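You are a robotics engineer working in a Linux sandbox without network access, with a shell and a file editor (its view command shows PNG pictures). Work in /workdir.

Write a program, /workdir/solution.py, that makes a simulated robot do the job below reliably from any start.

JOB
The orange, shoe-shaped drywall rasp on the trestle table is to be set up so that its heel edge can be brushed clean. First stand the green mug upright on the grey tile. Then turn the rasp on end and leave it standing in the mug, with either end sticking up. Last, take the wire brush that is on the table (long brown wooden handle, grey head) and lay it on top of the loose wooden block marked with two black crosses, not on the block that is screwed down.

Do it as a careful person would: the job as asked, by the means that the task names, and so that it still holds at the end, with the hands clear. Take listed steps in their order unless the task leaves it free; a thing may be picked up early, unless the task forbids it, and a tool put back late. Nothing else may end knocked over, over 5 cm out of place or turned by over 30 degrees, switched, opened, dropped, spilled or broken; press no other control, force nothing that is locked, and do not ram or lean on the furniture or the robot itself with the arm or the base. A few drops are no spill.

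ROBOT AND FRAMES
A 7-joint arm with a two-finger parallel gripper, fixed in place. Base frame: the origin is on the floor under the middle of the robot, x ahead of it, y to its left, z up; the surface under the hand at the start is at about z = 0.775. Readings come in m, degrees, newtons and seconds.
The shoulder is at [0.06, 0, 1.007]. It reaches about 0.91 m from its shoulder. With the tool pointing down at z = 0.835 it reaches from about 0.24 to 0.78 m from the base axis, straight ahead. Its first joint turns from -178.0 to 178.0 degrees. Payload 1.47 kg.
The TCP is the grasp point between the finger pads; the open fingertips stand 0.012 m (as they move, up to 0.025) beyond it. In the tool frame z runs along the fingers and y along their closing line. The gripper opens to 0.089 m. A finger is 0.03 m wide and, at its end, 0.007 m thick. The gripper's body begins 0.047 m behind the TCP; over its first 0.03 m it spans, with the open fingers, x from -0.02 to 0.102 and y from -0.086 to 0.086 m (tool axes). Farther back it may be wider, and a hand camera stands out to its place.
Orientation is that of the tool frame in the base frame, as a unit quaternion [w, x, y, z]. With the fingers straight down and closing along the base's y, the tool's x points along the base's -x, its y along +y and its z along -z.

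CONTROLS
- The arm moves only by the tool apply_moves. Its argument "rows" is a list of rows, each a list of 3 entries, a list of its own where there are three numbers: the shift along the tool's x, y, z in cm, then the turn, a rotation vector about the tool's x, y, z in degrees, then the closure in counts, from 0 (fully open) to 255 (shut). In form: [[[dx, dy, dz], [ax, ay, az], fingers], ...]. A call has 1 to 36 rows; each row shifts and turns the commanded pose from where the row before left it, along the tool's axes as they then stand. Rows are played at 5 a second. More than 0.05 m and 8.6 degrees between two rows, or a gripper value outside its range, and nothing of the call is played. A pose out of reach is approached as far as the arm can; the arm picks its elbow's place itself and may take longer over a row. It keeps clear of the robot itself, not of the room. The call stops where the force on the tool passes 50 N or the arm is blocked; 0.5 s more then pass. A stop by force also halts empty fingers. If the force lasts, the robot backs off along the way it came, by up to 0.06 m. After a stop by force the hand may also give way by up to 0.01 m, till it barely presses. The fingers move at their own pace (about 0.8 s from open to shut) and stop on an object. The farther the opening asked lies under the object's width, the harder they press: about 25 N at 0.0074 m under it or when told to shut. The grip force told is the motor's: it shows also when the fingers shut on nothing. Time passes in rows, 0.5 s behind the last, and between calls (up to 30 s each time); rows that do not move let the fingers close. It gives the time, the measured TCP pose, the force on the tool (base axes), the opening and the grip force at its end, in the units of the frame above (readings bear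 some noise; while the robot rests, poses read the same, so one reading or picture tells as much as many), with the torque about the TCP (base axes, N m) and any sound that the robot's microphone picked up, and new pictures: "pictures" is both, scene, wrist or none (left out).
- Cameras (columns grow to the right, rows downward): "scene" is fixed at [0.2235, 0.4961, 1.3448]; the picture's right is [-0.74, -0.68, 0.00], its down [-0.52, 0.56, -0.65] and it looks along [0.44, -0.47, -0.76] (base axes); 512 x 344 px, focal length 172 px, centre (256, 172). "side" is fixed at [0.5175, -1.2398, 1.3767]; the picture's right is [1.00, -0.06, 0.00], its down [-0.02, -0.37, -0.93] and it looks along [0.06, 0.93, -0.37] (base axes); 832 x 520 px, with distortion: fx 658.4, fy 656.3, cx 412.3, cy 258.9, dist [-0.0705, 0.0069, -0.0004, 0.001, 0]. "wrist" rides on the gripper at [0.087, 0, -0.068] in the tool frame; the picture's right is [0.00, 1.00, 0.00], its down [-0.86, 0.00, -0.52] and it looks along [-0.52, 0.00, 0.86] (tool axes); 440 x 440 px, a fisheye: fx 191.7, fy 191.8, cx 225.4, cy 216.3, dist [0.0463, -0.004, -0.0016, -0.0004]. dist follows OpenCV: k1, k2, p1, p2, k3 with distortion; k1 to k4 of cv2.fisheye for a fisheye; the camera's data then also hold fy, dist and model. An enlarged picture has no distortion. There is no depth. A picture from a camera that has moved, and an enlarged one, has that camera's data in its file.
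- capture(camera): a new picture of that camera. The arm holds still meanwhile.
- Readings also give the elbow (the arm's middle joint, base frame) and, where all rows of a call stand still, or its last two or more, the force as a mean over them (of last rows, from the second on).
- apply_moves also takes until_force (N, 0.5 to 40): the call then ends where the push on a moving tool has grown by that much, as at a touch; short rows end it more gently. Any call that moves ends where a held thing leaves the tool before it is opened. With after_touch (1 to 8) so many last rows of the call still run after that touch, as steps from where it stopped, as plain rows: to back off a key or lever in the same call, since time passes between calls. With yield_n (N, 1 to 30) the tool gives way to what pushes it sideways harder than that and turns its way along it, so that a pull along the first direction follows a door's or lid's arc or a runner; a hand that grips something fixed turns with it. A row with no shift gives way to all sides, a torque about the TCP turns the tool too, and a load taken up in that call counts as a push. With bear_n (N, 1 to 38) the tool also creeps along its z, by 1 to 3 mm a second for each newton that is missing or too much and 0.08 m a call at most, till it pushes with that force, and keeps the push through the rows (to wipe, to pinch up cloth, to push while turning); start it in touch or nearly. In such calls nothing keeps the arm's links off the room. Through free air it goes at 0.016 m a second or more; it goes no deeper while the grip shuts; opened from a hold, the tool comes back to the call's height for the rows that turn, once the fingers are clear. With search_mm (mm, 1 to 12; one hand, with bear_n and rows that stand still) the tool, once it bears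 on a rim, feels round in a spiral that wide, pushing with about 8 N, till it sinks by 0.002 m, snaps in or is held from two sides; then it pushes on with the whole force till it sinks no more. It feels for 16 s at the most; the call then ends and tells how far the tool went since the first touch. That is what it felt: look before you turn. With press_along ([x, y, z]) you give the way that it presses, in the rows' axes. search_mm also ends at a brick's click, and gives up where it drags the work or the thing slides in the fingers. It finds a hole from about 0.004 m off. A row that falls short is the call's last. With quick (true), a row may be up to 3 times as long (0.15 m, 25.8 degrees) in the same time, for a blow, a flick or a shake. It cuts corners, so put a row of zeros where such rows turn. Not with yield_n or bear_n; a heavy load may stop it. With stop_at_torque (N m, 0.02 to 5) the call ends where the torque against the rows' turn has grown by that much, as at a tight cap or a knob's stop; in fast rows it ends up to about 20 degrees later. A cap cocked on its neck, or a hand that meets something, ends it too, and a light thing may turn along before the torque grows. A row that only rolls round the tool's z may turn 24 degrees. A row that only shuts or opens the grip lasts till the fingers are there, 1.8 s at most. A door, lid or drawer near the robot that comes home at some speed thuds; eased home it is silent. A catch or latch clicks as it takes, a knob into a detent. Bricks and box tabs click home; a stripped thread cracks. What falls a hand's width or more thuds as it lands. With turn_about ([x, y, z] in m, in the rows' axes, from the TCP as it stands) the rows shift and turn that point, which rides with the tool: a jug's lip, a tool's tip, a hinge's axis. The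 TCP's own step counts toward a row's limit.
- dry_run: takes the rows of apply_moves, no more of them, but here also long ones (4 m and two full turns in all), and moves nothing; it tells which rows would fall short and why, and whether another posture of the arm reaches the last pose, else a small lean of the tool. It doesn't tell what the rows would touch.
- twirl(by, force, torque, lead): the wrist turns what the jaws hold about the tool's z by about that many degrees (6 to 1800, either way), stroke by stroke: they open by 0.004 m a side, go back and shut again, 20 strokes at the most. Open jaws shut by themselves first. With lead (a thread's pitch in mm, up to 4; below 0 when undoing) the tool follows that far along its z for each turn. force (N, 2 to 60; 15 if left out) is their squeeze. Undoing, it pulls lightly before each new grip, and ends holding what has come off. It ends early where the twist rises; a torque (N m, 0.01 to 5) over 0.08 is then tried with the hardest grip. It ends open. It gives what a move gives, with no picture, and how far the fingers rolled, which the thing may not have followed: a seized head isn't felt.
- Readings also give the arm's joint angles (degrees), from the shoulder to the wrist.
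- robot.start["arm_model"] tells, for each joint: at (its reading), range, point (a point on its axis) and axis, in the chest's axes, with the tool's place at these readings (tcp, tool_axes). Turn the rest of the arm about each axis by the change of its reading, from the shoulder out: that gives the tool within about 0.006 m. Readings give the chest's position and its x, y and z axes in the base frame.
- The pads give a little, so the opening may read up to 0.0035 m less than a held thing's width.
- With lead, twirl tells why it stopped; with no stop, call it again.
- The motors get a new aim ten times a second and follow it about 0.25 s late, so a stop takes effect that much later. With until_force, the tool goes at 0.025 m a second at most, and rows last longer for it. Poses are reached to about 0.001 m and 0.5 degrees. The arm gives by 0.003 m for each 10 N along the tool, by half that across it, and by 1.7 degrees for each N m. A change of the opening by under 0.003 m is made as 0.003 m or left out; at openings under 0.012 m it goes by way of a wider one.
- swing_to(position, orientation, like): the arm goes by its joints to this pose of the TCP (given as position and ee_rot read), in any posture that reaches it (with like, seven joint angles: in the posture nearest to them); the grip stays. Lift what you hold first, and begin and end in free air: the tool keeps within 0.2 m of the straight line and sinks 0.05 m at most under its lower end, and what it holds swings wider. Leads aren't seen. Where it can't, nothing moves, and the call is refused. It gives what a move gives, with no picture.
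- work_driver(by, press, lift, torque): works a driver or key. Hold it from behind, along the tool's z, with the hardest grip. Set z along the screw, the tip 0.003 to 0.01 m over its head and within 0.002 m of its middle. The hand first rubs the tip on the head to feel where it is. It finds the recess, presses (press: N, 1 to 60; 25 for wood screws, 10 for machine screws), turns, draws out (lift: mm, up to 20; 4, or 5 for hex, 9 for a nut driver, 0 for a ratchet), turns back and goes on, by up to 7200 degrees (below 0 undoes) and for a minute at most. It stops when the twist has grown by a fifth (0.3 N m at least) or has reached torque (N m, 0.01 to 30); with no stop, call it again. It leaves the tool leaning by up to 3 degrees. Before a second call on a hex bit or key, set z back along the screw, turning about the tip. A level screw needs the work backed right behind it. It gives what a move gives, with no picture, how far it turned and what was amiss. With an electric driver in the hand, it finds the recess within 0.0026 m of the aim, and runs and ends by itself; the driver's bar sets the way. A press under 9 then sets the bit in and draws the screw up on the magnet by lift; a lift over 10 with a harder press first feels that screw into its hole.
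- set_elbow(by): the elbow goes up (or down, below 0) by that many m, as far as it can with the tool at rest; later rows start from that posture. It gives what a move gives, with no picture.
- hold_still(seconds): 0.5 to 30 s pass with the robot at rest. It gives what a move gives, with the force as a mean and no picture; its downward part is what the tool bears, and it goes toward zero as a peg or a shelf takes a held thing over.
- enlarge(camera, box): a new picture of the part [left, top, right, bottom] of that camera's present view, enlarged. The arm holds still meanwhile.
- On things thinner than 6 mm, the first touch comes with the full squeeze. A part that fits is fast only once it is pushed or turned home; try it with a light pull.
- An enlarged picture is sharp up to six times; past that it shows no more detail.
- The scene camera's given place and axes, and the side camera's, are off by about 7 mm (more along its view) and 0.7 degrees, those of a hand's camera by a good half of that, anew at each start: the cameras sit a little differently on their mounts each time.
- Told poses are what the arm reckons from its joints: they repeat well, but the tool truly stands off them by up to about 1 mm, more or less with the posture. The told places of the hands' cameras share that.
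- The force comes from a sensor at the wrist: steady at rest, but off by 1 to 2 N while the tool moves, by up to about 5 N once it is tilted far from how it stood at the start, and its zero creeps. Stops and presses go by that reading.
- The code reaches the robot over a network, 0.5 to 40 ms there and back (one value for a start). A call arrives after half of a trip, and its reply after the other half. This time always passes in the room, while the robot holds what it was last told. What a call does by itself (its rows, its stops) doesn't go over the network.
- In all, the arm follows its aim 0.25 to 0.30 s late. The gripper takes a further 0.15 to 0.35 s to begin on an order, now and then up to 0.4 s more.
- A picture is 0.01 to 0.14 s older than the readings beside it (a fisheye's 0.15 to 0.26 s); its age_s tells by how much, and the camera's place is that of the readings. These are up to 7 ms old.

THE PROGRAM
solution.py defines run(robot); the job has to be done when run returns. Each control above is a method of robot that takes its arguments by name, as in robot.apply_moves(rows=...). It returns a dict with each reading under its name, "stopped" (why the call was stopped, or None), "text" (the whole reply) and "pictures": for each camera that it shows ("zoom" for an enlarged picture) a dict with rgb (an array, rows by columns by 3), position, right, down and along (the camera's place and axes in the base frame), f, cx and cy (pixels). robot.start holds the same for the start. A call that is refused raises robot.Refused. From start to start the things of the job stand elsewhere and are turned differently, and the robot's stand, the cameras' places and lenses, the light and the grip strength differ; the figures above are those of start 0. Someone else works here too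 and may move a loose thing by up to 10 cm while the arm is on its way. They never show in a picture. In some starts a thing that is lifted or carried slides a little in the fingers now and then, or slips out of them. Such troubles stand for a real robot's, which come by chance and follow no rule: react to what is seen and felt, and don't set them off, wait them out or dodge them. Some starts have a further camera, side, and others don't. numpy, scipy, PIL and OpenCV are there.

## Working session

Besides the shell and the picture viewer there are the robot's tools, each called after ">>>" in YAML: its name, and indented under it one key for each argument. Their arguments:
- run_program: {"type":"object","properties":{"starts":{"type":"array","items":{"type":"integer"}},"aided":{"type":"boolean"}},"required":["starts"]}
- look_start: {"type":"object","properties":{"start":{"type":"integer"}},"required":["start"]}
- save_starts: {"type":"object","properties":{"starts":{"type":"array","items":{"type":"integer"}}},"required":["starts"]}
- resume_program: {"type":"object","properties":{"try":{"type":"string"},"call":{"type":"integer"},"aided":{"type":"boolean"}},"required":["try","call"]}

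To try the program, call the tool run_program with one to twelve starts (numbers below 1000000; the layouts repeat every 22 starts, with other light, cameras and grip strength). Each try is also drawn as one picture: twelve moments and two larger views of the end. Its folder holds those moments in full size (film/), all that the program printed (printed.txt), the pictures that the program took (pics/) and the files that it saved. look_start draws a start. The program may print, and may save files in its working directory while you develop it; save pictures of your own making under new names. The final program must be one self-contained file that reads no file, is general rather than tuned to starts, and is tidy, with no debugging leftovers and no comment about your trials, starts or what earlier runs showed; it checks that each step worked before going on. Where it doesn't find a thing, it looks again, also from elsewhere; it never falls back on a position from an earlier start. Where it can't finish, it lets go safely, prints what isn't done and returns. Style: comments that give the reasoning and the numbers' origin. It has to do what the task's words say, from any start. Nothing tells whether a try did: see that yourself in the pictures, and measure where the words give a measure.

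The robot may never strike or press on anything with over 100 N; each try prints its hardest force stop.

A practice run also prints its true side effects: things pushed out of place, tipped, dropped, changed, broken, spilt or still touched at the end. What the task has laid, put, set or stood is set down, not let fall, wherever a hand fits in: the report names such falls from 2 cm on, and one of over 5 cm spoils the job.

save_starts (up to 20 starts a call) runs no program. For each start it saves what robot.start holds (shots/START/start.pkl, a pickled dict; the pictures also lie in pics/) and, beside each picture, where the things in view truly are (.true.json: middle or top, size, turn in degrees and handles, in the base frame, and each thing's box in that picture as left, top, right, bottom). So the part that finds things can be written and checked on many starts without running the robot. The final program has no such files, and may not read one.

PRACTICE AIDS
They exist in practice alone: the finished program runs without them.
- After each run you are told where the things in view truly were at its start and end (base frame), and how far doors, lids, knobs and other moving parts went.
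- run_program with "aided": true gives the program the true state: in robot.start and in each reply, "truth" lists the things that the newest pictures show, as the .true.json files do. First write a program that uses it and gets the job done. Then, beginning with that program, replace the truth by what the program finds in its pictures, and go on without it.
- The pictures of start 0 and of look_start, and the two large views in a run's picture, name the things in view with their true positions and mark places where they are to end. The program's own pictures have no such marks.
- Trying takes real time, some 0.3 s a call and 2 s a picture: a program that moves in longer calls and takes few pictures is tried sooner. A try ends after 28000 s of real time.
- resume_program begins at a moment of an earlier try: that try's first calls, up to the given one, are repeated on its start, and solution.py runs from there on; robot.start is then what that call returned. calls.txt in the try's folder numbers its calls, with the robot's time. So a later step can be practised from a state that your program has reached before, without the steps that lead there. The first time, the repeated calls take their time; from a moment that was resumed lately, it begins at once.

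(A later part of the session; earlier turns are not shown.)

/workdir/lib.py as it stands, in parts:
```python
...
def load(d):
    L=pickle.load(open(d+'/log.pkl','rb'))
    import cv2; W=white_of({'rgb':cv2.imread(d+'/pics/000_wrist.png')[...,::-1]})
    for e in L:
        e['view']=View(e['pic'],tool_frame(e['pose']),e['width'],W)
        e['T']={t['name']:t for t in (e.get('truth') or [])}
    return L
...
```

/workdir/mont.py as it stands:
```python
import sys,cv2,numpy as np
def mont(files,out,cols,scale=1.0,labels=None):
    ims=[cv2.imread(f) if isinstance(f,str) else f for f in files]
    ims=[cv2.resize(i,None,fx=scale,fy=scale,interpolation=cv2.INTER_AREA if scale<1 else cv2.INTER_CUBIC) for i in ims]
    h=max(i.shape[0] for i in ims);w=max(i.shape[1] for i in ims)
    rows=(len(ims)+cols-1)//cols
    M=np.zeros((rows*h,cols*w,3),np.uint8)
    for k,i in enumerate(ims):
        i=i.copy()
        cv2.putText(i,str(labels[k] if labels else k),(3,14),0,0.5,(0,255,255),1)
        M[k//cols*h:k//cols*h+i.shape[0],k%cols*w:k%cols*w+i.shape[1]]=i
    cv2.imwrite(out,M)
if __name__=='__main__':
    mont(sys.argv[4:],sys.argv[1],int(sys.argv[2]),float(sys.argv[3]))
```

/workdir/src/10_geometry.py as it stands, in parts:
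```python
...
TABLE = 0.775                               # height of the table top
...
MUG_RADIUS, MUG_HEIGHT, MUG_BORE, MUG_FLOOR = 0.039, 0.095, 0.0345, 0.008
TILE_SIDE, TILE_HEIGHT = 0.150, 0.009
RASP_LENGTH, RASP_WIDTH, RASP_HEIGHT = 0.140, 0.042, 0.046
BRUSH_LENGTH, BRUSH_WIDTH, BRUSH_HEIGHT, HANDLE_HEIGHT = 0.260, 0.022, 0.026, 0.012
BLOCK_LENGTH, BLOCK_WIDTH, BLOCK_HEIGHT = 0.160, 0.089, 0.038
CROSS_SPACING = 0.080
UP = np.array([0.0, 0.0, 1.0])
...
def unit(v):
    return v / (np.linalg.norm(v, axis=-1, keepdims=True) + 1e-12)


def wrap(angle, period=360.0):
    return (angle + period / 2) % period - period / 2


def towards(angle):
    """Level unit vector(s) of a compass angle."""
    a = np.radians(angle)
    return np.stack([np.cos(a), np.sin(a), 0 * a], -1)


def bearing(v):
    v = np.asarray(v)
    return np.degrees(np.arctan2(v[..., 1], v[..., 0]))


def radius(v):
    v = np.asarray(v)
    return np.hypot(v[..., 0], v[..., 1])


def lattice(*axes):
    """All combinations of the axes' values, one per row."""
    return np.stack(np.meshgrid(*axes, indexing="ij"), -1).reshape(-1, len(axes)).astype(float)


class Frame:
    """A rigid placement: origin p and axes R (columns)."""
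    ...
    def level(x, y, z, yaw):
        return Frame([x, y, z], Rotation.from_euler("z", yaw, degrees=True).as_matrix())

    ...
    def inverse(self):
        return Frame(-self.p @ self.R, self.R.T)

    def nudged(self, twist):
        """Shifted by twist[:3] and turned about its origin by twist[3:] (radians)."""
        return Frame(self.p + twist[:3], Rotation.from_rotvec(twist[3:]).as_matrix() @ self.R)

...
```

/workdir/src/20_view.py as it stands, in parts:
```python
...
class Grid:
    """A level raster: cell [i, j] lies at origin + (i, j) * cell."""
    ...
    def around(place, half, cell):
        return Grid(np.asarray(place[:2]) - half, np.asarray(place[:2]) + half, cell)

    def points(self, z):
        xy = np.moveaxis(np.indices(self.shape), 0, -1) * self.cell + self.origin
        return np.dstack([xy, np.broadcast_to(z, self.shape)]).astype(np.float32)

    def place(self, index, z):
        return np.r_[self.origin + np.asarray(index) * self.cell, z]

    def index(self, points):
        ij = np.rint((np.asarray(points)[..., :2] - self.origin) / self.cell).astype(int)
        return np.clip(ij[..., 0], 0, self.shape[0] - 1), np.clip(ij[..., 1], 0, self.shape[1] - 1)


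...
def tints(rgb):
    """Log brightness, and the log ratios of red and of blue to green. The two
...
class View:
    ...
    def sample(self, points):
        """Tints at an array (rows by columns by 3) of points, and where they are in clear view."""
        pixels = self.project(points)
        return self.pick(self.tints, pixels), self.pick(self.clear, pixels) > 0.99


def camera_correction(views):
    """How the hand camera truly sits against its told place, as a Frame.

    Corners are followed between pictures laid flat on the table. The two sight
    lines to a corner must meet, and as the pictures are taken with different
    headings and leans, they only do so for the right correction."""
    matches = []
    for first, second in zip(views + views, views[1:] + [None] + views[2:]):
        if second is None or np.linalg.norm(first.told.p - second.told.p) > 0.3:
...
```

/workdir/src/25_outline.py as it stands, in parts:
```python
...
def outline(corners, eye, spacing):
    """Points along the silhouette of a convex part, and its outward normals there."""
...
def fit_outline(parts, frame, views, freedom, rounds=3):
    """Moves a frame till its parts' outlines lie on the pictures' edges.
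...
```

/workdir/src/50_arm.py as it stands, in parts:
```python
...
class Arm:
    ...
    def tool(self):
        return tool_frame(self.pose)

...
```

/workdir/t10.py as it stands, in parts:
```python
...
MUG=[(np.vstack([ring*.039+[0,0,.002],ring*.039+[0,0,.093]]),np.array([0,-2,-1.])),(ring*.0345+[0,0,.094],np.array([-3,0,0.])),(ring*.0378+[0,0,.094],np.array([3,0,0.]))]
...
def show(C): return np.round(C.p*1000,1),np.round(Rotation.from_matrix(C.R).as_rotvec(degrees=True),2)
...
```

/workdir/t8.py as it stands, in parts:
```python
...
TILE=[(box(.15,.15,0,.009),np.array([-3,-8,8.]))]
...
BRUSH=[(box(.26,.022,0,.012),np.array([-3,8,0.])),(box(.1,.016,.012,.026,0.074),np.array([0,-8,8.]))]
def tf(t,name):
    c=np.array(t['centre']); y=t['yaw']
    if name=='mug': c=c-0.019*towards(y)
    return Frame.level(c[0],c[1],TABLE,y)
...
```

View /workdir/v/a.png

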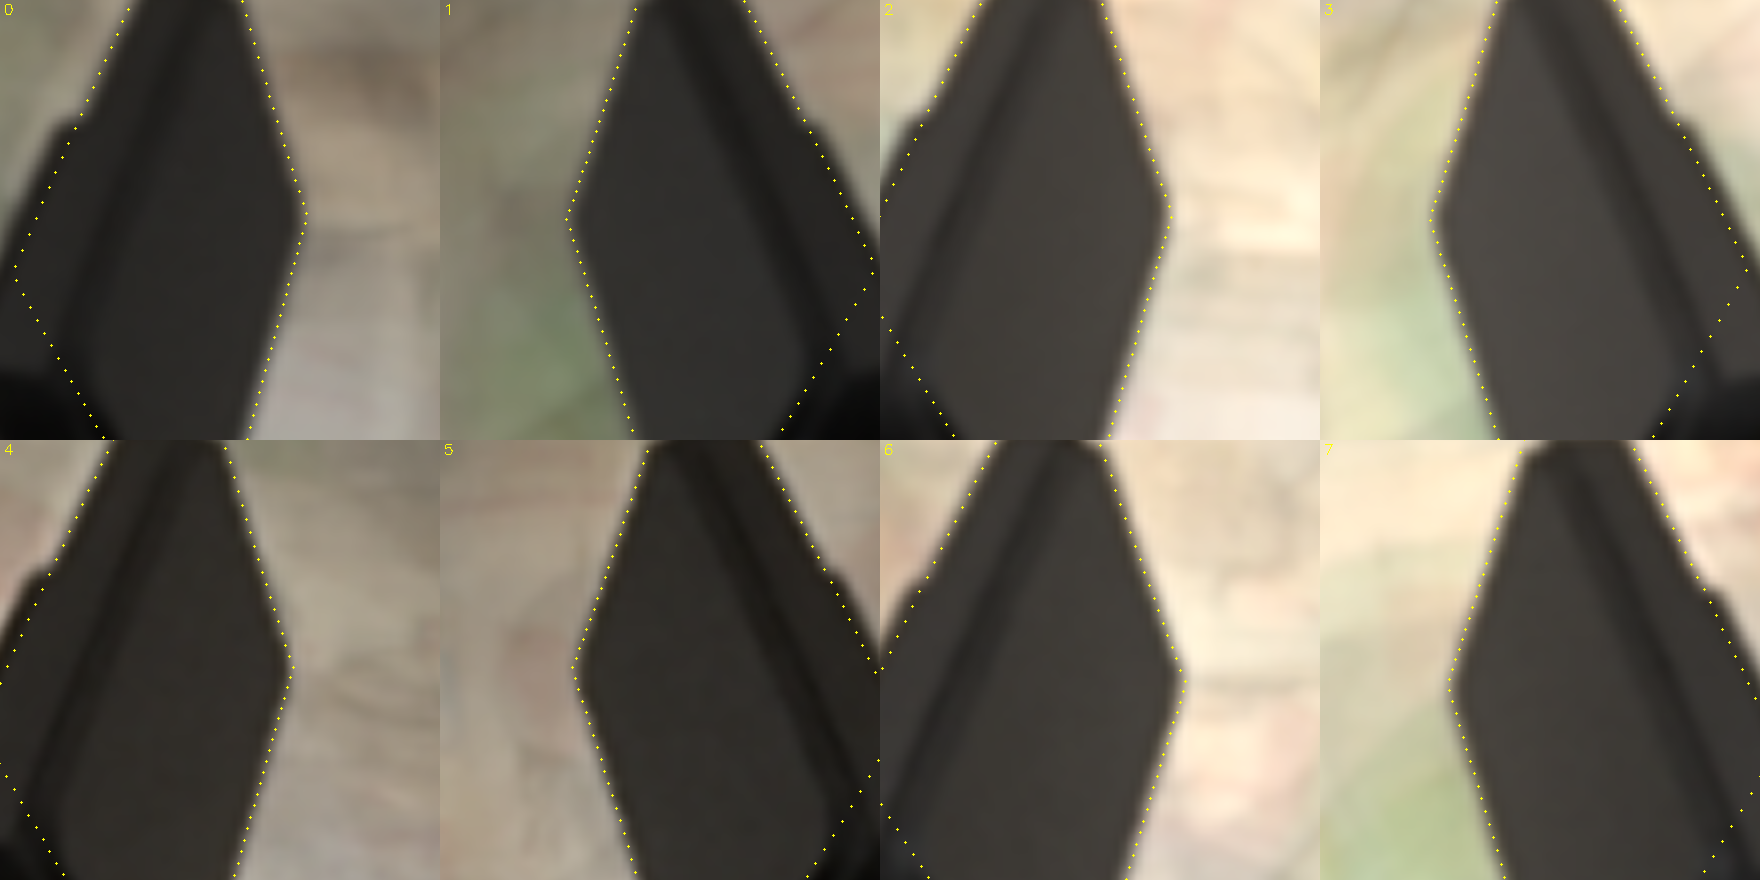

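```bash
cd /workdir && python3 - <<'E'
s=open('src/20_view.py').read()
i=s.index('def camera_correction')
open('src/20_view.py','w').write(s[:i].rstrip()+'\n')
E
cat > src/27_calibration.py <<'E'


# -------------------------------------------------------------- calibration

def local_contrast(shade):
    """Log brightness against its surroundings, as bytes: the same whatever the exposure."""
    return np.clip(128 + 130 * (shade - cv2.GaussianBlur(shade, (0, 0), 12)), 0, 255).astype(np.uint8)


def shared_corners(first, second):
    """Sight lines (camera axes) to corners that two views share, followed in
    the pictures as laid flat on the table."""
    grid, z = Grid.around((first.told.p + second.told.p) / 2, 0.4, 0.002), TABLE + 0.02
    (a, seen_a), (b, seen_b) = first.sample(grid.points(z)), second.sample(grid.points(z))
    a, b = local_contrast(a[..., 0]), local_contrast(b[..., 0])
    seen = cv2.erode((seen_a & seen_b).astype(np.uint8), np.ones((15, 15)))
    start = cv2.goodFeaturesToTrack(a, 400, 0.03, 6, mask=seen, blockSize=5)
    if start is None:
        return np.zeros((0, 3)), np.zeros((0, 3))
    end, found, _ = cv2.calcOpticalFlowPyrLK(a, b, start, None, winSize=(13, 13), maxLevel=3)
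    back, _, _ = cv2.calcOpticalFlowPyrLK(b, a, end, None, winSize=(13, 13), maxLevel=3)
    good = (found[:, 0] > 0) & (np.linalg.norm(back - start, axis=2)[:, 0] < 0.3)
    good &= np.linalg.norm(end - start, axis=2)[:, 0] * grid.cell < 0.025
    return [unit(view.told.inverse()(np.c_[grid.origin + pixels[good, 0, ::-1] * grid.cell, np.full(good.sum(), z)]))
            for view, pixels in ((first, start), (second, end))]


def seen_tcp(views):
    """Where the camera sees the TCP (its own axes), from the open fingertips.
    In the mean of many pictures they stand dark against a plain blur."""
    mean = copy.copy(views[0])
    mean.camera, mean.clear = mean.told, np.ones_like(mean.clear)
    mean.tints = np.exp(np.mean([view.tints for view in views], axis=0))
    mean.tints /= np.median(mean.tints[..., 0])
    # The tips' outlines as this camera shows them, measured with its place known.
    tips = [(lattice((-0.012, 0.0167), side * np.array(ys), (back, 0.0095)), np.array([-0.7, 0, 0]))
            for side in (-1, 1) for ys, back in (((0.0439, 0.0513), -0.002), ((0.0439, 0.0440), -0.020))]
    axes = np.linalg.svd((mean.tool.p - mean.told.p)[None])[2]
    frame, _, _ = fit_outline(tips, mean.tool, [mean], np.c_[axes * 0.012, np.zeros((3, 3))], 5)
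    return mean.told.inverse()(frame.p)


def camera_correction(views):
    """How the hand camera truly sits against its told place, as a Frame.

    The fingertips fix its place. The rest follows from the two sight lines to
    each corner, which only meet for the right correction."""
    pairs = [(a, b, *shared_corners(a, b)) for a, b in itertools.combinations(views, 2)
             if np.linalg.norm(a.told.p - b.told.p) < 0.3]
    seen, true = seen_tcp(views), views[0].told.inverse()(views[0].tool.p)
    spread = np.repeat([0.004, 0.007], 3)       # the told 4 mm and 0.4 degrees

    def misses(twist):
        correction, gaps = Frame([0, 0, 0]).nudged(twist), [np.zeros(0)]
        for first, second, a, b in pairs:
            one, two = first.told * correction, second.told * correction
            gaps.append(unit(np.cross(a @ one.R.T, b @ two.R.T)) @ (two.p - one.p))
        # Sight lines miss by about 0.5 mm; wider misses are false matches and count less.
        gaps = np.concatenate(gaps) / 0.0005
        return np.r_[np.sign(gaps) * np.sqrt(np.log1p(gaps ** 2)), twist / spread, (correction(seen) - true) / 0.0001]

    return Frame([0, 0, 0]).nudged(least_squares(misses, np.zeros(6), x_scale=spread).x)
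E
sed -i '1i import copy\nimport itertools\n' src/10_geometry.py
cat > t14.py <<'E'
from t10 import *
TC=pickle.load(open('dev/truecal7b.pkl','rb'))
for s in (6,10,15,20):
    L=load(f'runs/007_start{s}'); V=[e['view'] for e in L]
    t=time.time(); C=camera_correction(V[:6]); print(s,*show(C),'true',*show(Frame(*TC[s])),round(time.time()-t,1))
for s in range(4):
    L=load(f'runs/006_start{s}')
    V=[e['view'] for e in L if e['tag'] in('inner','outer')]
    t=time.time();C=camera_correction(V); print(s,*show(C),'|',*show(camera_correction(V[:9])),'|',*show(camera_correction(V[9:])),round(time.time()-t,1))
    for e in L: e['view'].camera=e['view'].told*C
    for name,P in (('floor tile',TILE),('mug',MUG),('wire brush',BRUSH)):
        for e in L:
            if e['tag'] in (name+' top',):
                F=tf(e['T'][name],name); t=time.time()
                fr=np.diag([.012,.012,0,0,0,.1])[[0,1,5] if name!='mug' else [0,1]]
                G,sup,seen=fit_outline(P,F.nudged(np.array([.005,-.006,0,0,0,.04*(name!='mug')])),[e['view']],fr,4)
                az=bearing(F.p); d=Frame.level(0,0,0,az).inverse()(G.p-F.p)
                print('  ',e['tag'],np.round(d[:2]*1000,1),np.round(F.inverse()(G.p)[:2]*1000,1),round(wrap(G.yaw-F.yaw),1),round(sup,2),seen,round(time.time()-t,2))
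E
python3 t14.py
```

```text
6 [-2.8 -1.4 -8.7] [0.03 0.32 0.07] true [-3.  -2.1 -7.4] [-0.23  0.39  0.18] 0.4
10 [ 0.9 -0.3 -5.2] [-0.21 -0.27  0.16] true [-0.9 -1.2 -4.1] [-0.41  0.04  0.66] 0.4
15 [-1.7 -1.1 -4.2] [ 0.24 -0.54 -0.51] true [-2.7 -1.7 -5.9] [ 0.15 -0.03 -0.1 ] 0.4
20 [ 0.6 -2.2 -0.4] [-0.33  0.55 -0.43] true [ 1.2 -0.7 -2. ] [-0.13  0.22  0.4 ] 0.4
0 [ 3.  -0.3  5.4] [ 0.08 -0.62 -0.14] | [ 2.9 -0.7  5.6] [-0.17 -0.54  0.05] | [ 1.5 -0.8  5.7] [-0.18 -0.34 -0.07] 1.0
   floor tile top [2.2 0.4] [-1. -2.] 0.9 1.0 450 0.01
   mug top [2.7 1.9] [ 2.7 -1.9] 0.0 0.47 666 0.01
   wire brush top [2.2 0.4] [-1.2 -1.9] 0.4 0.97 456 0.01
1 [ 1.4 -4.5 -1.1] [-0.28  0.23  0.1 ] | [ 1.4 -4.7 -1. ] [-0.41  0.21  0.02] | [ 3.4 -5.2 -1.6] [-0.07 -0.36 -0.06] 0.9
   floor tile top [2.1 0.8] [-1.7  1.4] -0.1 0.99 423 0.01
   mug top [0.4 2.2] [2.2 0.4] 0.0 0.47 630 0.01
   wire brush top [-0.1  1.7] [ 1.6 -0.4] 0.1 0.99 432 0.01
2 [-1.5  2.2  0.6] [ 0.13 -0.12  0.29] | [-1.5  2.2  0.6] [ 0.1  -0.13  0.2 ] | [-2.   1.   0.7] [-0.27 -0.3   0.17] 1.0
   floor tile top [ 0.6 -0.4] [ 0.5 -0.6] -0.1 1.0 414 0.01
   mug top [0.5 0.6] [ 0.6 -0.5] 0.0 0.55 642 0.01
   wire brush top [-1.8 -1.4] [-2.1 -0.6] -0.3 0.95 561 0.01
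3 [0.8 0.7 4. ] [0.1  0.   0.67] | [0.8 0.4 4.1] [-0.07 -0.03  0.65] | [3.  0.6 4.1] [ 0.02 -0.59  0.45] 1.0
   floor tile top [2.1 0.9] [-2.1 -0.9] 0.4 0.99 441 0.01
   mug top [-0.5  2.6] [ 1.4 -2.3] 0.0 0.41 666 0.01
   wire brush top [-2.7  3.2] [-3.3  2.6] 0.2 0.86 570 0.01
```

```bash
cd /workdir && cat >> lib.py <<'E'
def calload(s,run='006'):
    L=load(f'runs/{run}_start{s}')
    C=camera_correction([e['view'] for e in L if e['tag'] in('inner','outer')])
    for e in L: e['view'].camera=e['view'].told*C
    return L
def tf(t,name=''):
    c=np.array(t['centre']); y=t['yaw']
    if name=='mug': c=c-0.019*towards(y)
    return Frame.level(c[0],c[1],TABLE,y)
E
cat > t15.py <<'E'
from lib import *
out=[]
# visual hull of the orange body
X,Y,Z=np.arange(-.08,.0801,.001),np.arange(-.03,.0301,.001),np.arange(0,.0601,.001)
P=lattice(X,Y,Z).reshape(len(X),-1,3)
for s in range(4):
    L=calload(s); F=tf(L[-1]['T'].get('drywall rasp') or [e for e in L if e['tag']=='drywall rasp top'][0]['T']['drywall rasp'])
    no=0
    for e in L:
        v=e['view']
        if np.linalg.norm(v.camera.p-F.p)>0.6: continue
        t,ok=v.sample(F(P)); o=t[...,1]-t[...,2]
        c,cok=v.sample(F(np.array([[[x,0,.03] for x in(-.05,0,.05)]])))
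        if not cok.all() or (c[...,1]-c[...,2]).min()<0.8: continue
        no=no+(ok&(o<0.72))
    H=(no<=1).reshape(len(X),len(Y),len(Z))
    print(s,'top',[int(np.max(np.where(H[i].any(0))[0],initial=0)) for i in range(10,151,10)])
    print('  width',[int(H[i,:,12].sum()) for i in range(10,151,10)],[int(H[i,:,30].sum()) for i in range(10,151,10)],[int(H[70,:,k].sum()) for k in range(0,50,5)], 'len',[(X[np.where(H[:,30,k])[0][[0,-1]]]*1000).round().tolist() for k in (6,15,25,30) if H[:,30,k].any()])
    out+=[cv2.resize(np.dstack([H.any(1).T[::-1]*255]*3).astype(np.uint8),None,fx=3,fy=3,interpolation=0),cv2.resize(np.dstack([H.any(2).T*255]*3).astype(np.uint8),None,fx=3,fy=3,interpolation=0),cv2.resize(np.dstack([H.any(0).T[::-1]*255]*3).astype(np.uint8),None,fx=3,fy=3,interpolation=0)]
mont(out,'v/a.png',3)
L=pickle.load(open('runs/005_start3/log.pkl','rb')); print(len(L),[ (k if not isinstance(k,dict) else list(k)) for k in L[0]] if not isinstance(L[0],dict) else list(L[0]))
E
python3 t15.py; ls runs/005_start3/pics | head -60
```

```text
0 top [18, 34, 44, 51, 60, 60, 60, 60, 60, 60, 60, 60, 60, 50, 0]
  width [28, 40, 41, 41, 43, 42, 42, 41, 41, 41, 41, 41, 41, 37, 0] [0, 33, 38, 40, 41, 42, 43, 42, 42, 41, 40, 38, 36, 31, 0] [38, 41, 42, 42, 42, 43, 43, 42, 40, 34] len [[-74.0, 64.0], [-71.0, 64.0], [-67.0, 64.0], [-64.0, 63.0]]
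1 top [0, 39, 60, 60, 60, 60, 60, 60, 60, 60, 60, 59, 54, 38, 60]
  width [0, 38, 41, 42, 43, 40, 43, 42, 42, 43, 43, 43, 41, 39, 0] [0, 31, 36, 40, 41, 42, 42, 42, 42, 41, 40, 39, 35, 31, 0] [38, 41, 42, 43, 42, 43, 42, 41, 39, 34] len [[-65.0, 69.0], [-66.0, 67.0], [-64.0, 64.0], [-62.0, 63.0]]
2 top [0, 40, 58, 60, 60, 60, 60, 60, 60, 60, 58, 49, 44, 31, 0]
  width [0, 38, 42, 42, 43, 43, 41, 41, 43, 42, 42, 39, 38, 37, 0] [0, 34, 37, 39, 40, 40, 41, 41, 40, 39, 38, 36, 32, 19, 0] [36, 39, 40, 42, 42, 41, 41, 40, 38, 35] len [[-66.0, 68.0], [-66.0, 66.0], [-64.0, 63.0], [-62.0, 60.0]]
3 top [0, 46, 60, 60, 60, 60, 60, 60, 60, 60, 60, 58, 60, 60, 58]
  width [0, 38, 42, 42, 42, 42, 42, 42, 42, 41, 41, 42, 42, 40, 28] [0, 32, 38, 40, 41, 41, 42, 42, 41, 41, 40, 39, 37, 36, 12] [39, 41, 42, 42, 44, 43, 42, 41, 39, 35] len [[-65.0, 74.0], [-65.0, 69.0], [-63.0, 66.0], [-63.0, 62.0]]
17 ['stopped', 'text', 'taken', 'truth', 'pictures', 'tcp']
000_scene.json
000_scene.png
000_side.json
000_side.png
000_wrist.json
000_wrist.png
003_wrist.json
003_wrist.png
004_side.json
004_side.png
012_wrist.json
012_wrist.png
013_side.json
013_side.png
016_wrist.json
016_wrist.png
017_side.json
017_side.png
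024_wrist.json
024_wrist.png
025_side.json
025_side.png
030_wrist.json
030_wrist.png
031_side.json
031_side.png
036_wrist.json
036_wrist.png
037_side.json
037_side.png
041_wrist.json
041_wrist.png
042_side.json
042_side.png
044_wrist.json
044_wrist.png
045_side.json
045_side.png
050_wrist.json
050_wrist.png
051_side.json
051_side.png
053_wrist.json
053_wrist.png
054_side.json
054_side.png
060_wrist.json
060_wrist.png
061_side.json
061_side.png
063_wrist.json
063_wrist.png
064_side.json
064_side.png
068_wrist.json
068_wrist.png
069_side.json
069_side.png
074_wrist.json
074_wrist.png
```

View /workdir/v/a.png

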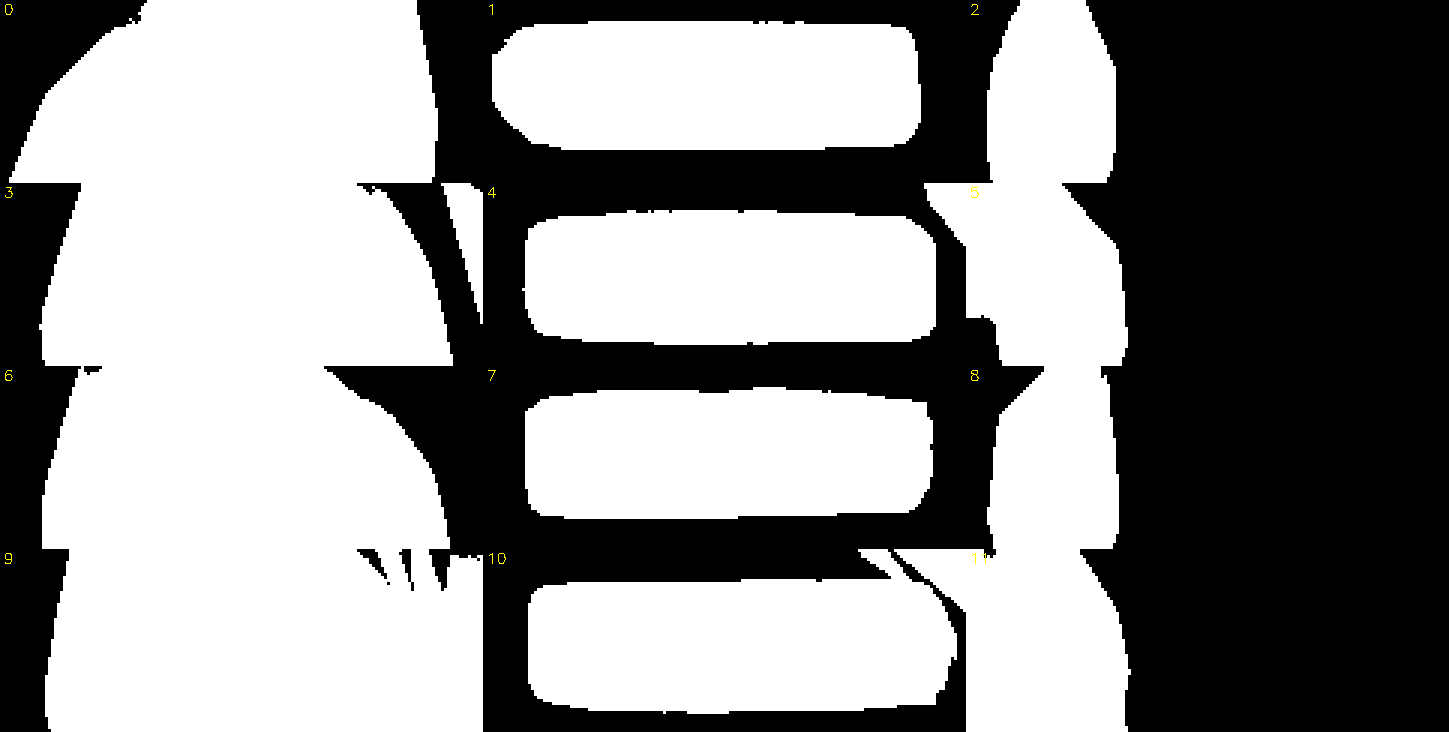

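```bash
cd /workdir && python3 mont.py v/a.png 4 0.9 $(ls runs/005_start3/pics/*_wrist.png | sed -n '5,16p')
```

```text
(no output)
```

View /workdir/v/a.png

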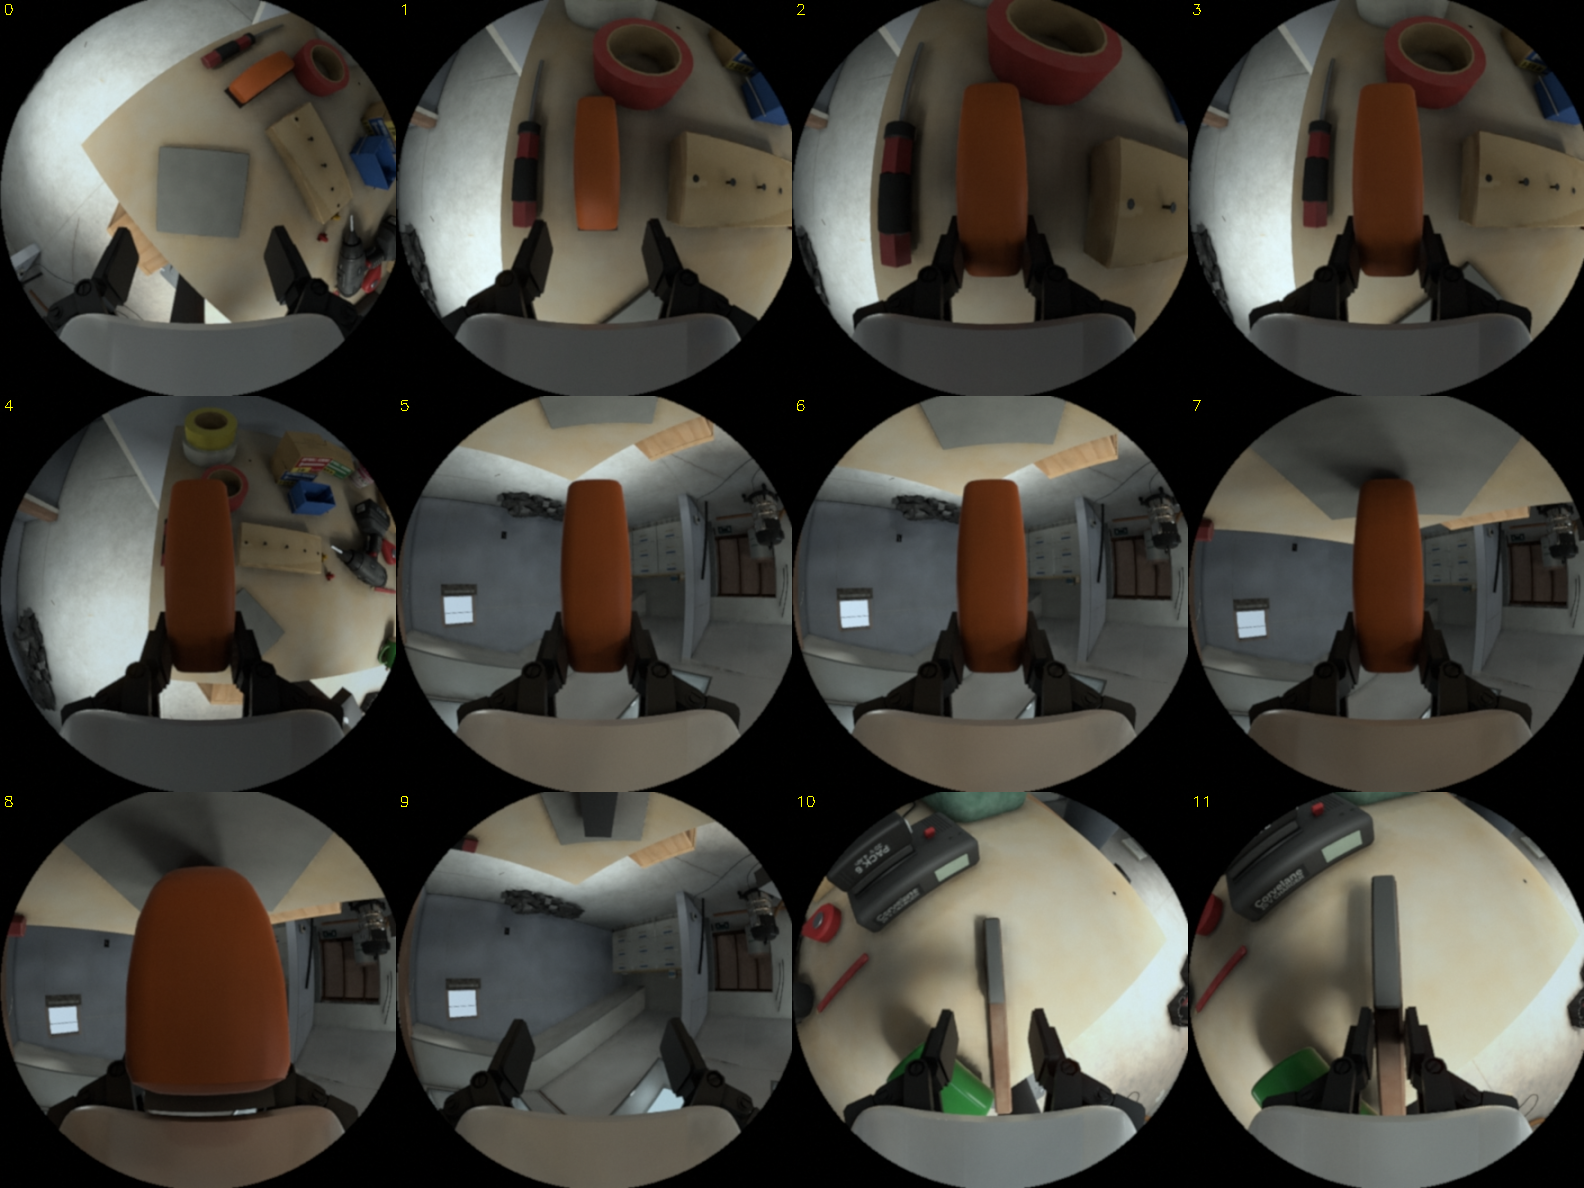

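```bash
cd /workdir && cat > src/40_things.py <<'E'


# ------------------------------------------------------------------- things
# A thing's frame has its origin under its middle, x along it and z up.

def box(xs, width, zs):
    return lattice(xs, (-width / 2, width / 2), zs)


def disc(r, *heights, x=0.0, corners=24):
    return np.vstack([towards(np.arange(corners) * 360 / corners) * r + [x, 0, z] for z in heights])


def share(view, points, test):
    """The share of the points in view whose tints pass a test."""
    tint, clear = view.sample(points[None])
    return float(np.mean(test(*tint[clear].T))) if clear.sum() > 3 else 0.5


def is_green(_, red, blue):
    return (red < -0.15) & (blue < -0.2)


class Thing:
    """name; parts, for fitting outlines; solids, the room that it takes up;
    period, the turn after which it looks the same; size, half its length."""

    def likeness(self, frame, view):
        """0 to 1: whether what lies within the outline looks like this thing."""
        raise NotImplementedError

    def guesses(self, view, grid, count):
        """The likeliest frames within a grid, by sliding the outline as seen
        from above over the picture laid flat."""
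        templates = []
        for corners, contrast in self.parts:
            height = (corners[:, 2].max() * 2 + corners[:, 2].mean()) / 3
            tint, clear = view.sample(grid.points(TABLE + height))
            shade = cv2.GaussianBlur(tint @ np.float32(contrast), (0, 0), 0.7)
            slope = np.dstack(np.gradient(shade)) * cv2.erode(clear.astype(np.uint8), np.ones((5, 5)))[..., None]
            edges = [cv2.dilate(np.tanh(np.maximum(slope @ np.float32(-3 * way[:2]), 0)), np.ones((2, 2)))
                     for way in towards(np.arange(0, 360, 22.5))]
            points, normals = outline(corners, 5 * UP, min(0.012, np.ptp(corners[:, 0]) / 4))
            templates.append(([np.pad(edge, 60) for edge in edges], points, normals))
        best, turns = np.zeros(grid.shape, np.float32), np.zeros(grid.shape)
        for yaw in np.arange(0, self.period, np.degrees(2 * grid.cell / self.size)):
            score, turn = np.zeros_like(best), Frame.level(0, 0, 0, yaw)
            for edges, points, normals in templates:
                ways = np.rint((bearing(normals) + yaw) / 22.5).astype(int) % 16
                cells = np.rint(turn(points)[:, :2] / grid.cell).astype(int) + 60
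                score += sum(edges[way][i:i + grid.shape[0], j:j + grid.shape[1]]
                             for way, (i, j) in zip(ways, cells)) / len(points)
            turns[score > best] = yaw
            best = np.maximum(best, score)
        peaks = np.argwhere(best == cv2.dilate(best, np.ones((15, 15))))
        peaks = peaks[np.argsort(-best[tuple(peaks.T)])[:count]]
        return [Frame.level(*grid.place(peak, TABLE), turns[tuple(peak)]) for peak in peaks]

    def settle(self, frame, views):
        """Fits a guess to the views. Returns the frame and its rating, 0 to 1."""
        freedom = np.diag([0.012, 0.012, 0, 0, 0, 0.012 / self.size])[[0, 1, 5] if self.period > 1 else [0, 1]]
        frame, support, _ = fit_outline(self.parts, frame, views, freedom, 4)
        return frame, support * np.mean([self.likeness(frame, view) for view in views])


class Mug(Thing):
    """Green outside and white inside; from above the rim is a bright ring. x points to the handle."""
    name, period, size = "mug", 1, MUG_RADIUS
    solids = [disc(MUG_RADIUS, 0, MUG_HEIGHT), box((MUG_RADIUS, 0.077), 0.012, (0.020, 0.082))]
    parts = [(disc(MUG_RADIUS, 0.002, 0.093), np.array([0, -3, -1.5])),
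             (disc(MUG_BORE, 0.094), np.array([-4, 0, 0])),
             (disc(0.0378, 0.094), np.array([3, 0, 2]))]

    def likeness(self, frame, view):
        return 1.0


class Tile(Thing):
    name, period, size = "tile", 90, TILE_SIDE / 2
    solids = [box((-size, size), TILE_SIDE, (0, TILE_HEIGHT))]
    parts = [(solids[0], np.array([-2, -6, 6]))]

    def likeness(self, frame, view):
        top = frame(lattice(*[np.linspace(-0.065, 0.065, 12)] * 2, [TILE_HEIGHT]))
        return share(view, top, lambda light, red, blue: (abs(red) < 0.07) & (abs(blue + 0.03) < 0.08)
                     & (abs(light - np.median(light)) < 0.3))


class Rasp(Thing):
    """An orange hump on a thin black sole."""
    name, period, size = "rasp", 180, RASP_LENGTH / 2
    hump = np.vstack([box((-x, x), width - narrower, zs)
                      for x, width, top in ((0.065, 0.034, 0.027), (0.058, 0.039, 0.034),
                                            (0.032, 0.042, 0.043), (0.005, 0.042, RASP_HEIGHT))
                      for narrower, zs in ((0, (0.005, top - 0.008)), (0.010, (top,)))])
    solids = [np.vstack([hump, box((-size, size), RASP_WIDTH, (0, 0.004))])]
    parts = [(hump, np.array([0, 1.5, -1.5]))]

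    def likeness(self, frame, view):
        inside = frame(lattice(np.linspace(-0.055, 0.055, 15), (-0.012, 0, 0.012), [0.022]))
        return share(view, inside, lambda _, red, blue: (red > 0.4) & (blue < -0.3))


class Brush(Thing):
    """A flat brown handle with the grey head on top of its +x end."""
    name, period, size = "brush", 360, BRUSH_LENGTH / 2
    solids = [box((-size, size), BRUSH_WIDTH, (0, HANDLE_HEIGHT)), box((0.022, 0.122), 0.016, (0, BRUSH_HEIGHT))]
    parts = [(solids[0], np.array([-3, 6, 0])), (solids[1], np.array([-1, -8, 8]))]

    def likeness(self, frame, view):
        handle = frame(lattice(np.linspace(-0.12, 0, 20), (-0.004, 0.004), [HANDLE_HEIGHT]))
        head = frame(lattice(np.linspace(0.035, 0.11, 20), (-0.003, 0.003), [BRUSH_HEIGHT - 0.003]))
        return (share(view, handle, lambda _, red, blue: (abs(red - 0.22) < 0.12) & (abs(blue + 0.18) < 0.14))
                * share(view, head, lambda _, red, blue: (abs(red) < 0.09) & (abs(blue) < 0.11)))


class Block(Thing):
    """Told from the screwed-down block by its two crosses and its otherwise plain top."""
    name, period, size = "marked block", 180, BLOCK_LENGTH / 2
    solids = [box((-size, size), BLOCK_WIDTH, (0, BLOCK_HEIGHT))]
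    parts = [(solids[0], np.array([0, 4, -8]))] + [
        (disc(0.0045, BLOCK_HEIGHT, x=x, corners=8), np.array([-4, 0, 0])) for x in (-CROSS_SPACING / 2, CROSS_SPACING / 2)]

    def likeness(self, frame, view):
        xs, ys = np.arange(-0.070, 0.0705, 0.001), np.arange(-0.034, 0.0345, 0.001)
        top = lattice(xs, ys, [BLOCK_HEIGHT]).reshape(len(xs), len(ys), 3)
        tint, clear = view.sample(frame(top))
        if clear.mean() < 0.6:
            return 0.0
        light = tint[..., 0] - cv2.medianBlur(np.uint8(tint[..., 0] * 40), 25) / np.float32(40)
        # The crosses are 13 mm wide, in lines of 2 mm.
        offs = np.sort([np.abs(np.abs(top[..., 0]) - CROSS_SPACING / 2), np.abs(top[..., 1])], axis=0)
        crosses = cv2.GaussianBlur(np.float32((offs[0] < 0.0011) & (offs[1] < 0.0066)), (0, 0), 1.6)
        dark = cv2.GaussianBlur(np.float32(-light * clear), (0, 0), 0.8)
        return max(float(cv2.matchTemplate(dark, crosses[5:-5, 5:-5], cv2.TM_CCOEFF_NORMED).max()), 0.0)


MUG, TILE, RASP, BRUSH, BLOCK = THINGS = Mug(), Tile(), Rasp(), Brush(), Block()
E
cat > t16.py <<'E'
from lib import *
NAMES=dict(zip(THINGS,('mug','floor tile','drywall rasp','wire brush','marked block')))
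for s in map(int,sys.argv[1:]):
    L=calload(s)
    for th,name in NAMES.items():
        good=[];bad=[];t=time.time()
        for e in L:
            if e['tag'] not in('inner','outer',name+' top'): continue
            v=e['view']; T=e['T'].get(name) or next(x['T'][name] for x in L if name in x['T']); F=tf(T,name)
            g=Grid.around(v.camera.p,0.3,0.003); b=0
            for G in th.guesses(v,g,3):
                G,r=th.settle(G,[v]); d=np.linalg.norm(G.p-F.p); dy=wrap(G.yaw-F.yaw,th.period)
                if d<0.015 and abs(dy)<6: 
                    b=max(b,r)
                    if e['tag']==name+' top': top=(np.round(F.inverse()(G.p)[:2]*1000,1),round(dy,1))
                else: bad.append((round(r,2),round(d,2)))
            if radius(v.camera.p-F.p)<0.28: good.append(f"{b:.2f}@{radius(v.camera.p-F.p)*100:.0f}")
        print(s,name[-5:],' '.join(good),top,'| false',[(float(a),float(b)) for a,b in sorted(bad)[::-1][:3]],round(time.time()-t,1))
E
python3 t16.py 0 1 2 3
```

```text
0 mug 0.62@28 0.52@10 0.58@10 0.69@28 0.00@28 0.00@28 0.51@2 (array([ 2.7, -2.1]), 0.0) | false [(0.46, 0.07), (0.43, 0.43), (0.41, 0.45)] 0.6
0  tile 1.00@25 1.00@27 0.99@17 0.99@10 1.00@0 (array([-0.8, -2.3]), 0.8) | false [(0.51, 0.33), (0.46, 0.84), (0.45, 0.35)] 0.5
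0  rasp 1.00@12 1.00@27 1.00@3 (array([-0.7, -1.6]), 0.6) | false [(0.13, 0.05), (0.07, 0.07), (0.01, 0.34)] 0.5
0 brush 0.46@15 0.95@5 0.98@22 0.00@26 0.99@0 (array([ 0.2, -1.9]), 0.3) | false [(0.55, 0.49), (0.52, 0.1), (0.49, 0.74)] 2.2
0 block 0.88@27 0.86@14 0.82@4 (array([1.2, 0.7]), -0.2) | false [(0.33, 0.58), (0.25, 0.46), (0.23, 0.5)] 1.3
1 mug 0.00@19 0.00@17 0.00@28 0.51@7 (array([2.6, 0.5]), 0.0) | false [(0.46, 0.6), (0.44, 0.55), (0.4, 0.6)] 0.5
1  tile 1.00@22 1.00@15 0.99@11 1.00@21 0.99@1 (array([-1.4,  1.3]), -0.0) | false [(0.48, 0.72), (0.41, 0.26), (0.37, 0.29)] 0.5
1  rasp 1.00@26 1.00@9 1.00@0 (array([0.2, 0.2]), 0.4) | false [(0.57, 0.02), (0.52, 0.03), (0.34, 0.06)] 0.5
1 brush 0.88@16 0.98@5 0.00@22 0.00@27 0.99@0 (array([ 3.6, -0.4]), 0.1) | false [(0.5, 0.51), (0.48, 0.58), (0.29, 0.04)] 2.1
1 block 0.81@23 0.75@12 0.71@2 (array([1.4, 3.6]), -0.1) | false [(0.21, 0.58), (0.21, 0.08), (0.19, 0.57)] 1.3
2 mug 0.59@24 0.00@14 0.00@19 0.61@5 (array([ 0.6, -0.4]), 0.0) | false [(0.46, 0.44), (0.38, 0.73), (0.38, 0.5)] 0.5
2  tile 1.00@18 0.99@16 1.00@15 1.00@17 1.00@0 (array([ 0.6, -1. ]), -0.0) | false [(0.64, 0.76), (0.55, 0.79), (0.52, 0.27)] 0.6
2  rasp 1.00@25 0.92@24 1.00@3 1.00@0 (array([-0.2, -0.6]), -0.3) | false [(0.81, 0.01), (0.51, 0.01), (0.1, 0.09)] 0.5
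2 brush 0.37@23 0.91@8 0.90@16 0.98@0 (array([-1.6, -0.9]), -0.1) | false [(0.6, 0.53), (0.17, 0.47), (0.17, 0.47)] 2.2
2 block 0.76@24 0.86@16 0.79@5 (array([-0.1,  0.8]), -0.1) | false [(0.2, 0.56), (0.16, 0.63), (0.13, 0.65)] 1.2
3 mug 0.00@19 0.45@5 0.64@18 0.00@27 0.44@2 (array([ 1.5, -2.2]), 0.0) | false [(0.49, 0.41), (0.44, 0.46), (0.39, 0.45)] 0.5
3  tile 1.00@22 1.00@13 1.00@28 0.98@11 0.00@24 0.99@0 (array([-1.9, -1. ]), 0.6) | false [(0.56, 0.29), (0.55, 0.72), (0.55, 0.7)] 0.5
3  rasp 0.96@12 1.00@4 (array([0.8, 0.7]), -0.6) | false [(0.13, 0.08), (0.12, 0.08), (0.1, 0.07)] 0.5
3 brush 0.26@26 0.91@13 0.90@14 0.92@1 (array([-2. ,  2.8]), 0.3) | false [(0.58, 0.54), (0.51, 0.62), (0.36, 0.74)] 2.1
3 block 0.89@21 0.82@17 0.78@3 (array([-1.8, -2.8]), 0.5) | false [(0.24, 0.5), (0.2, 0.46), (0.18, 0.64)] 1.2
```

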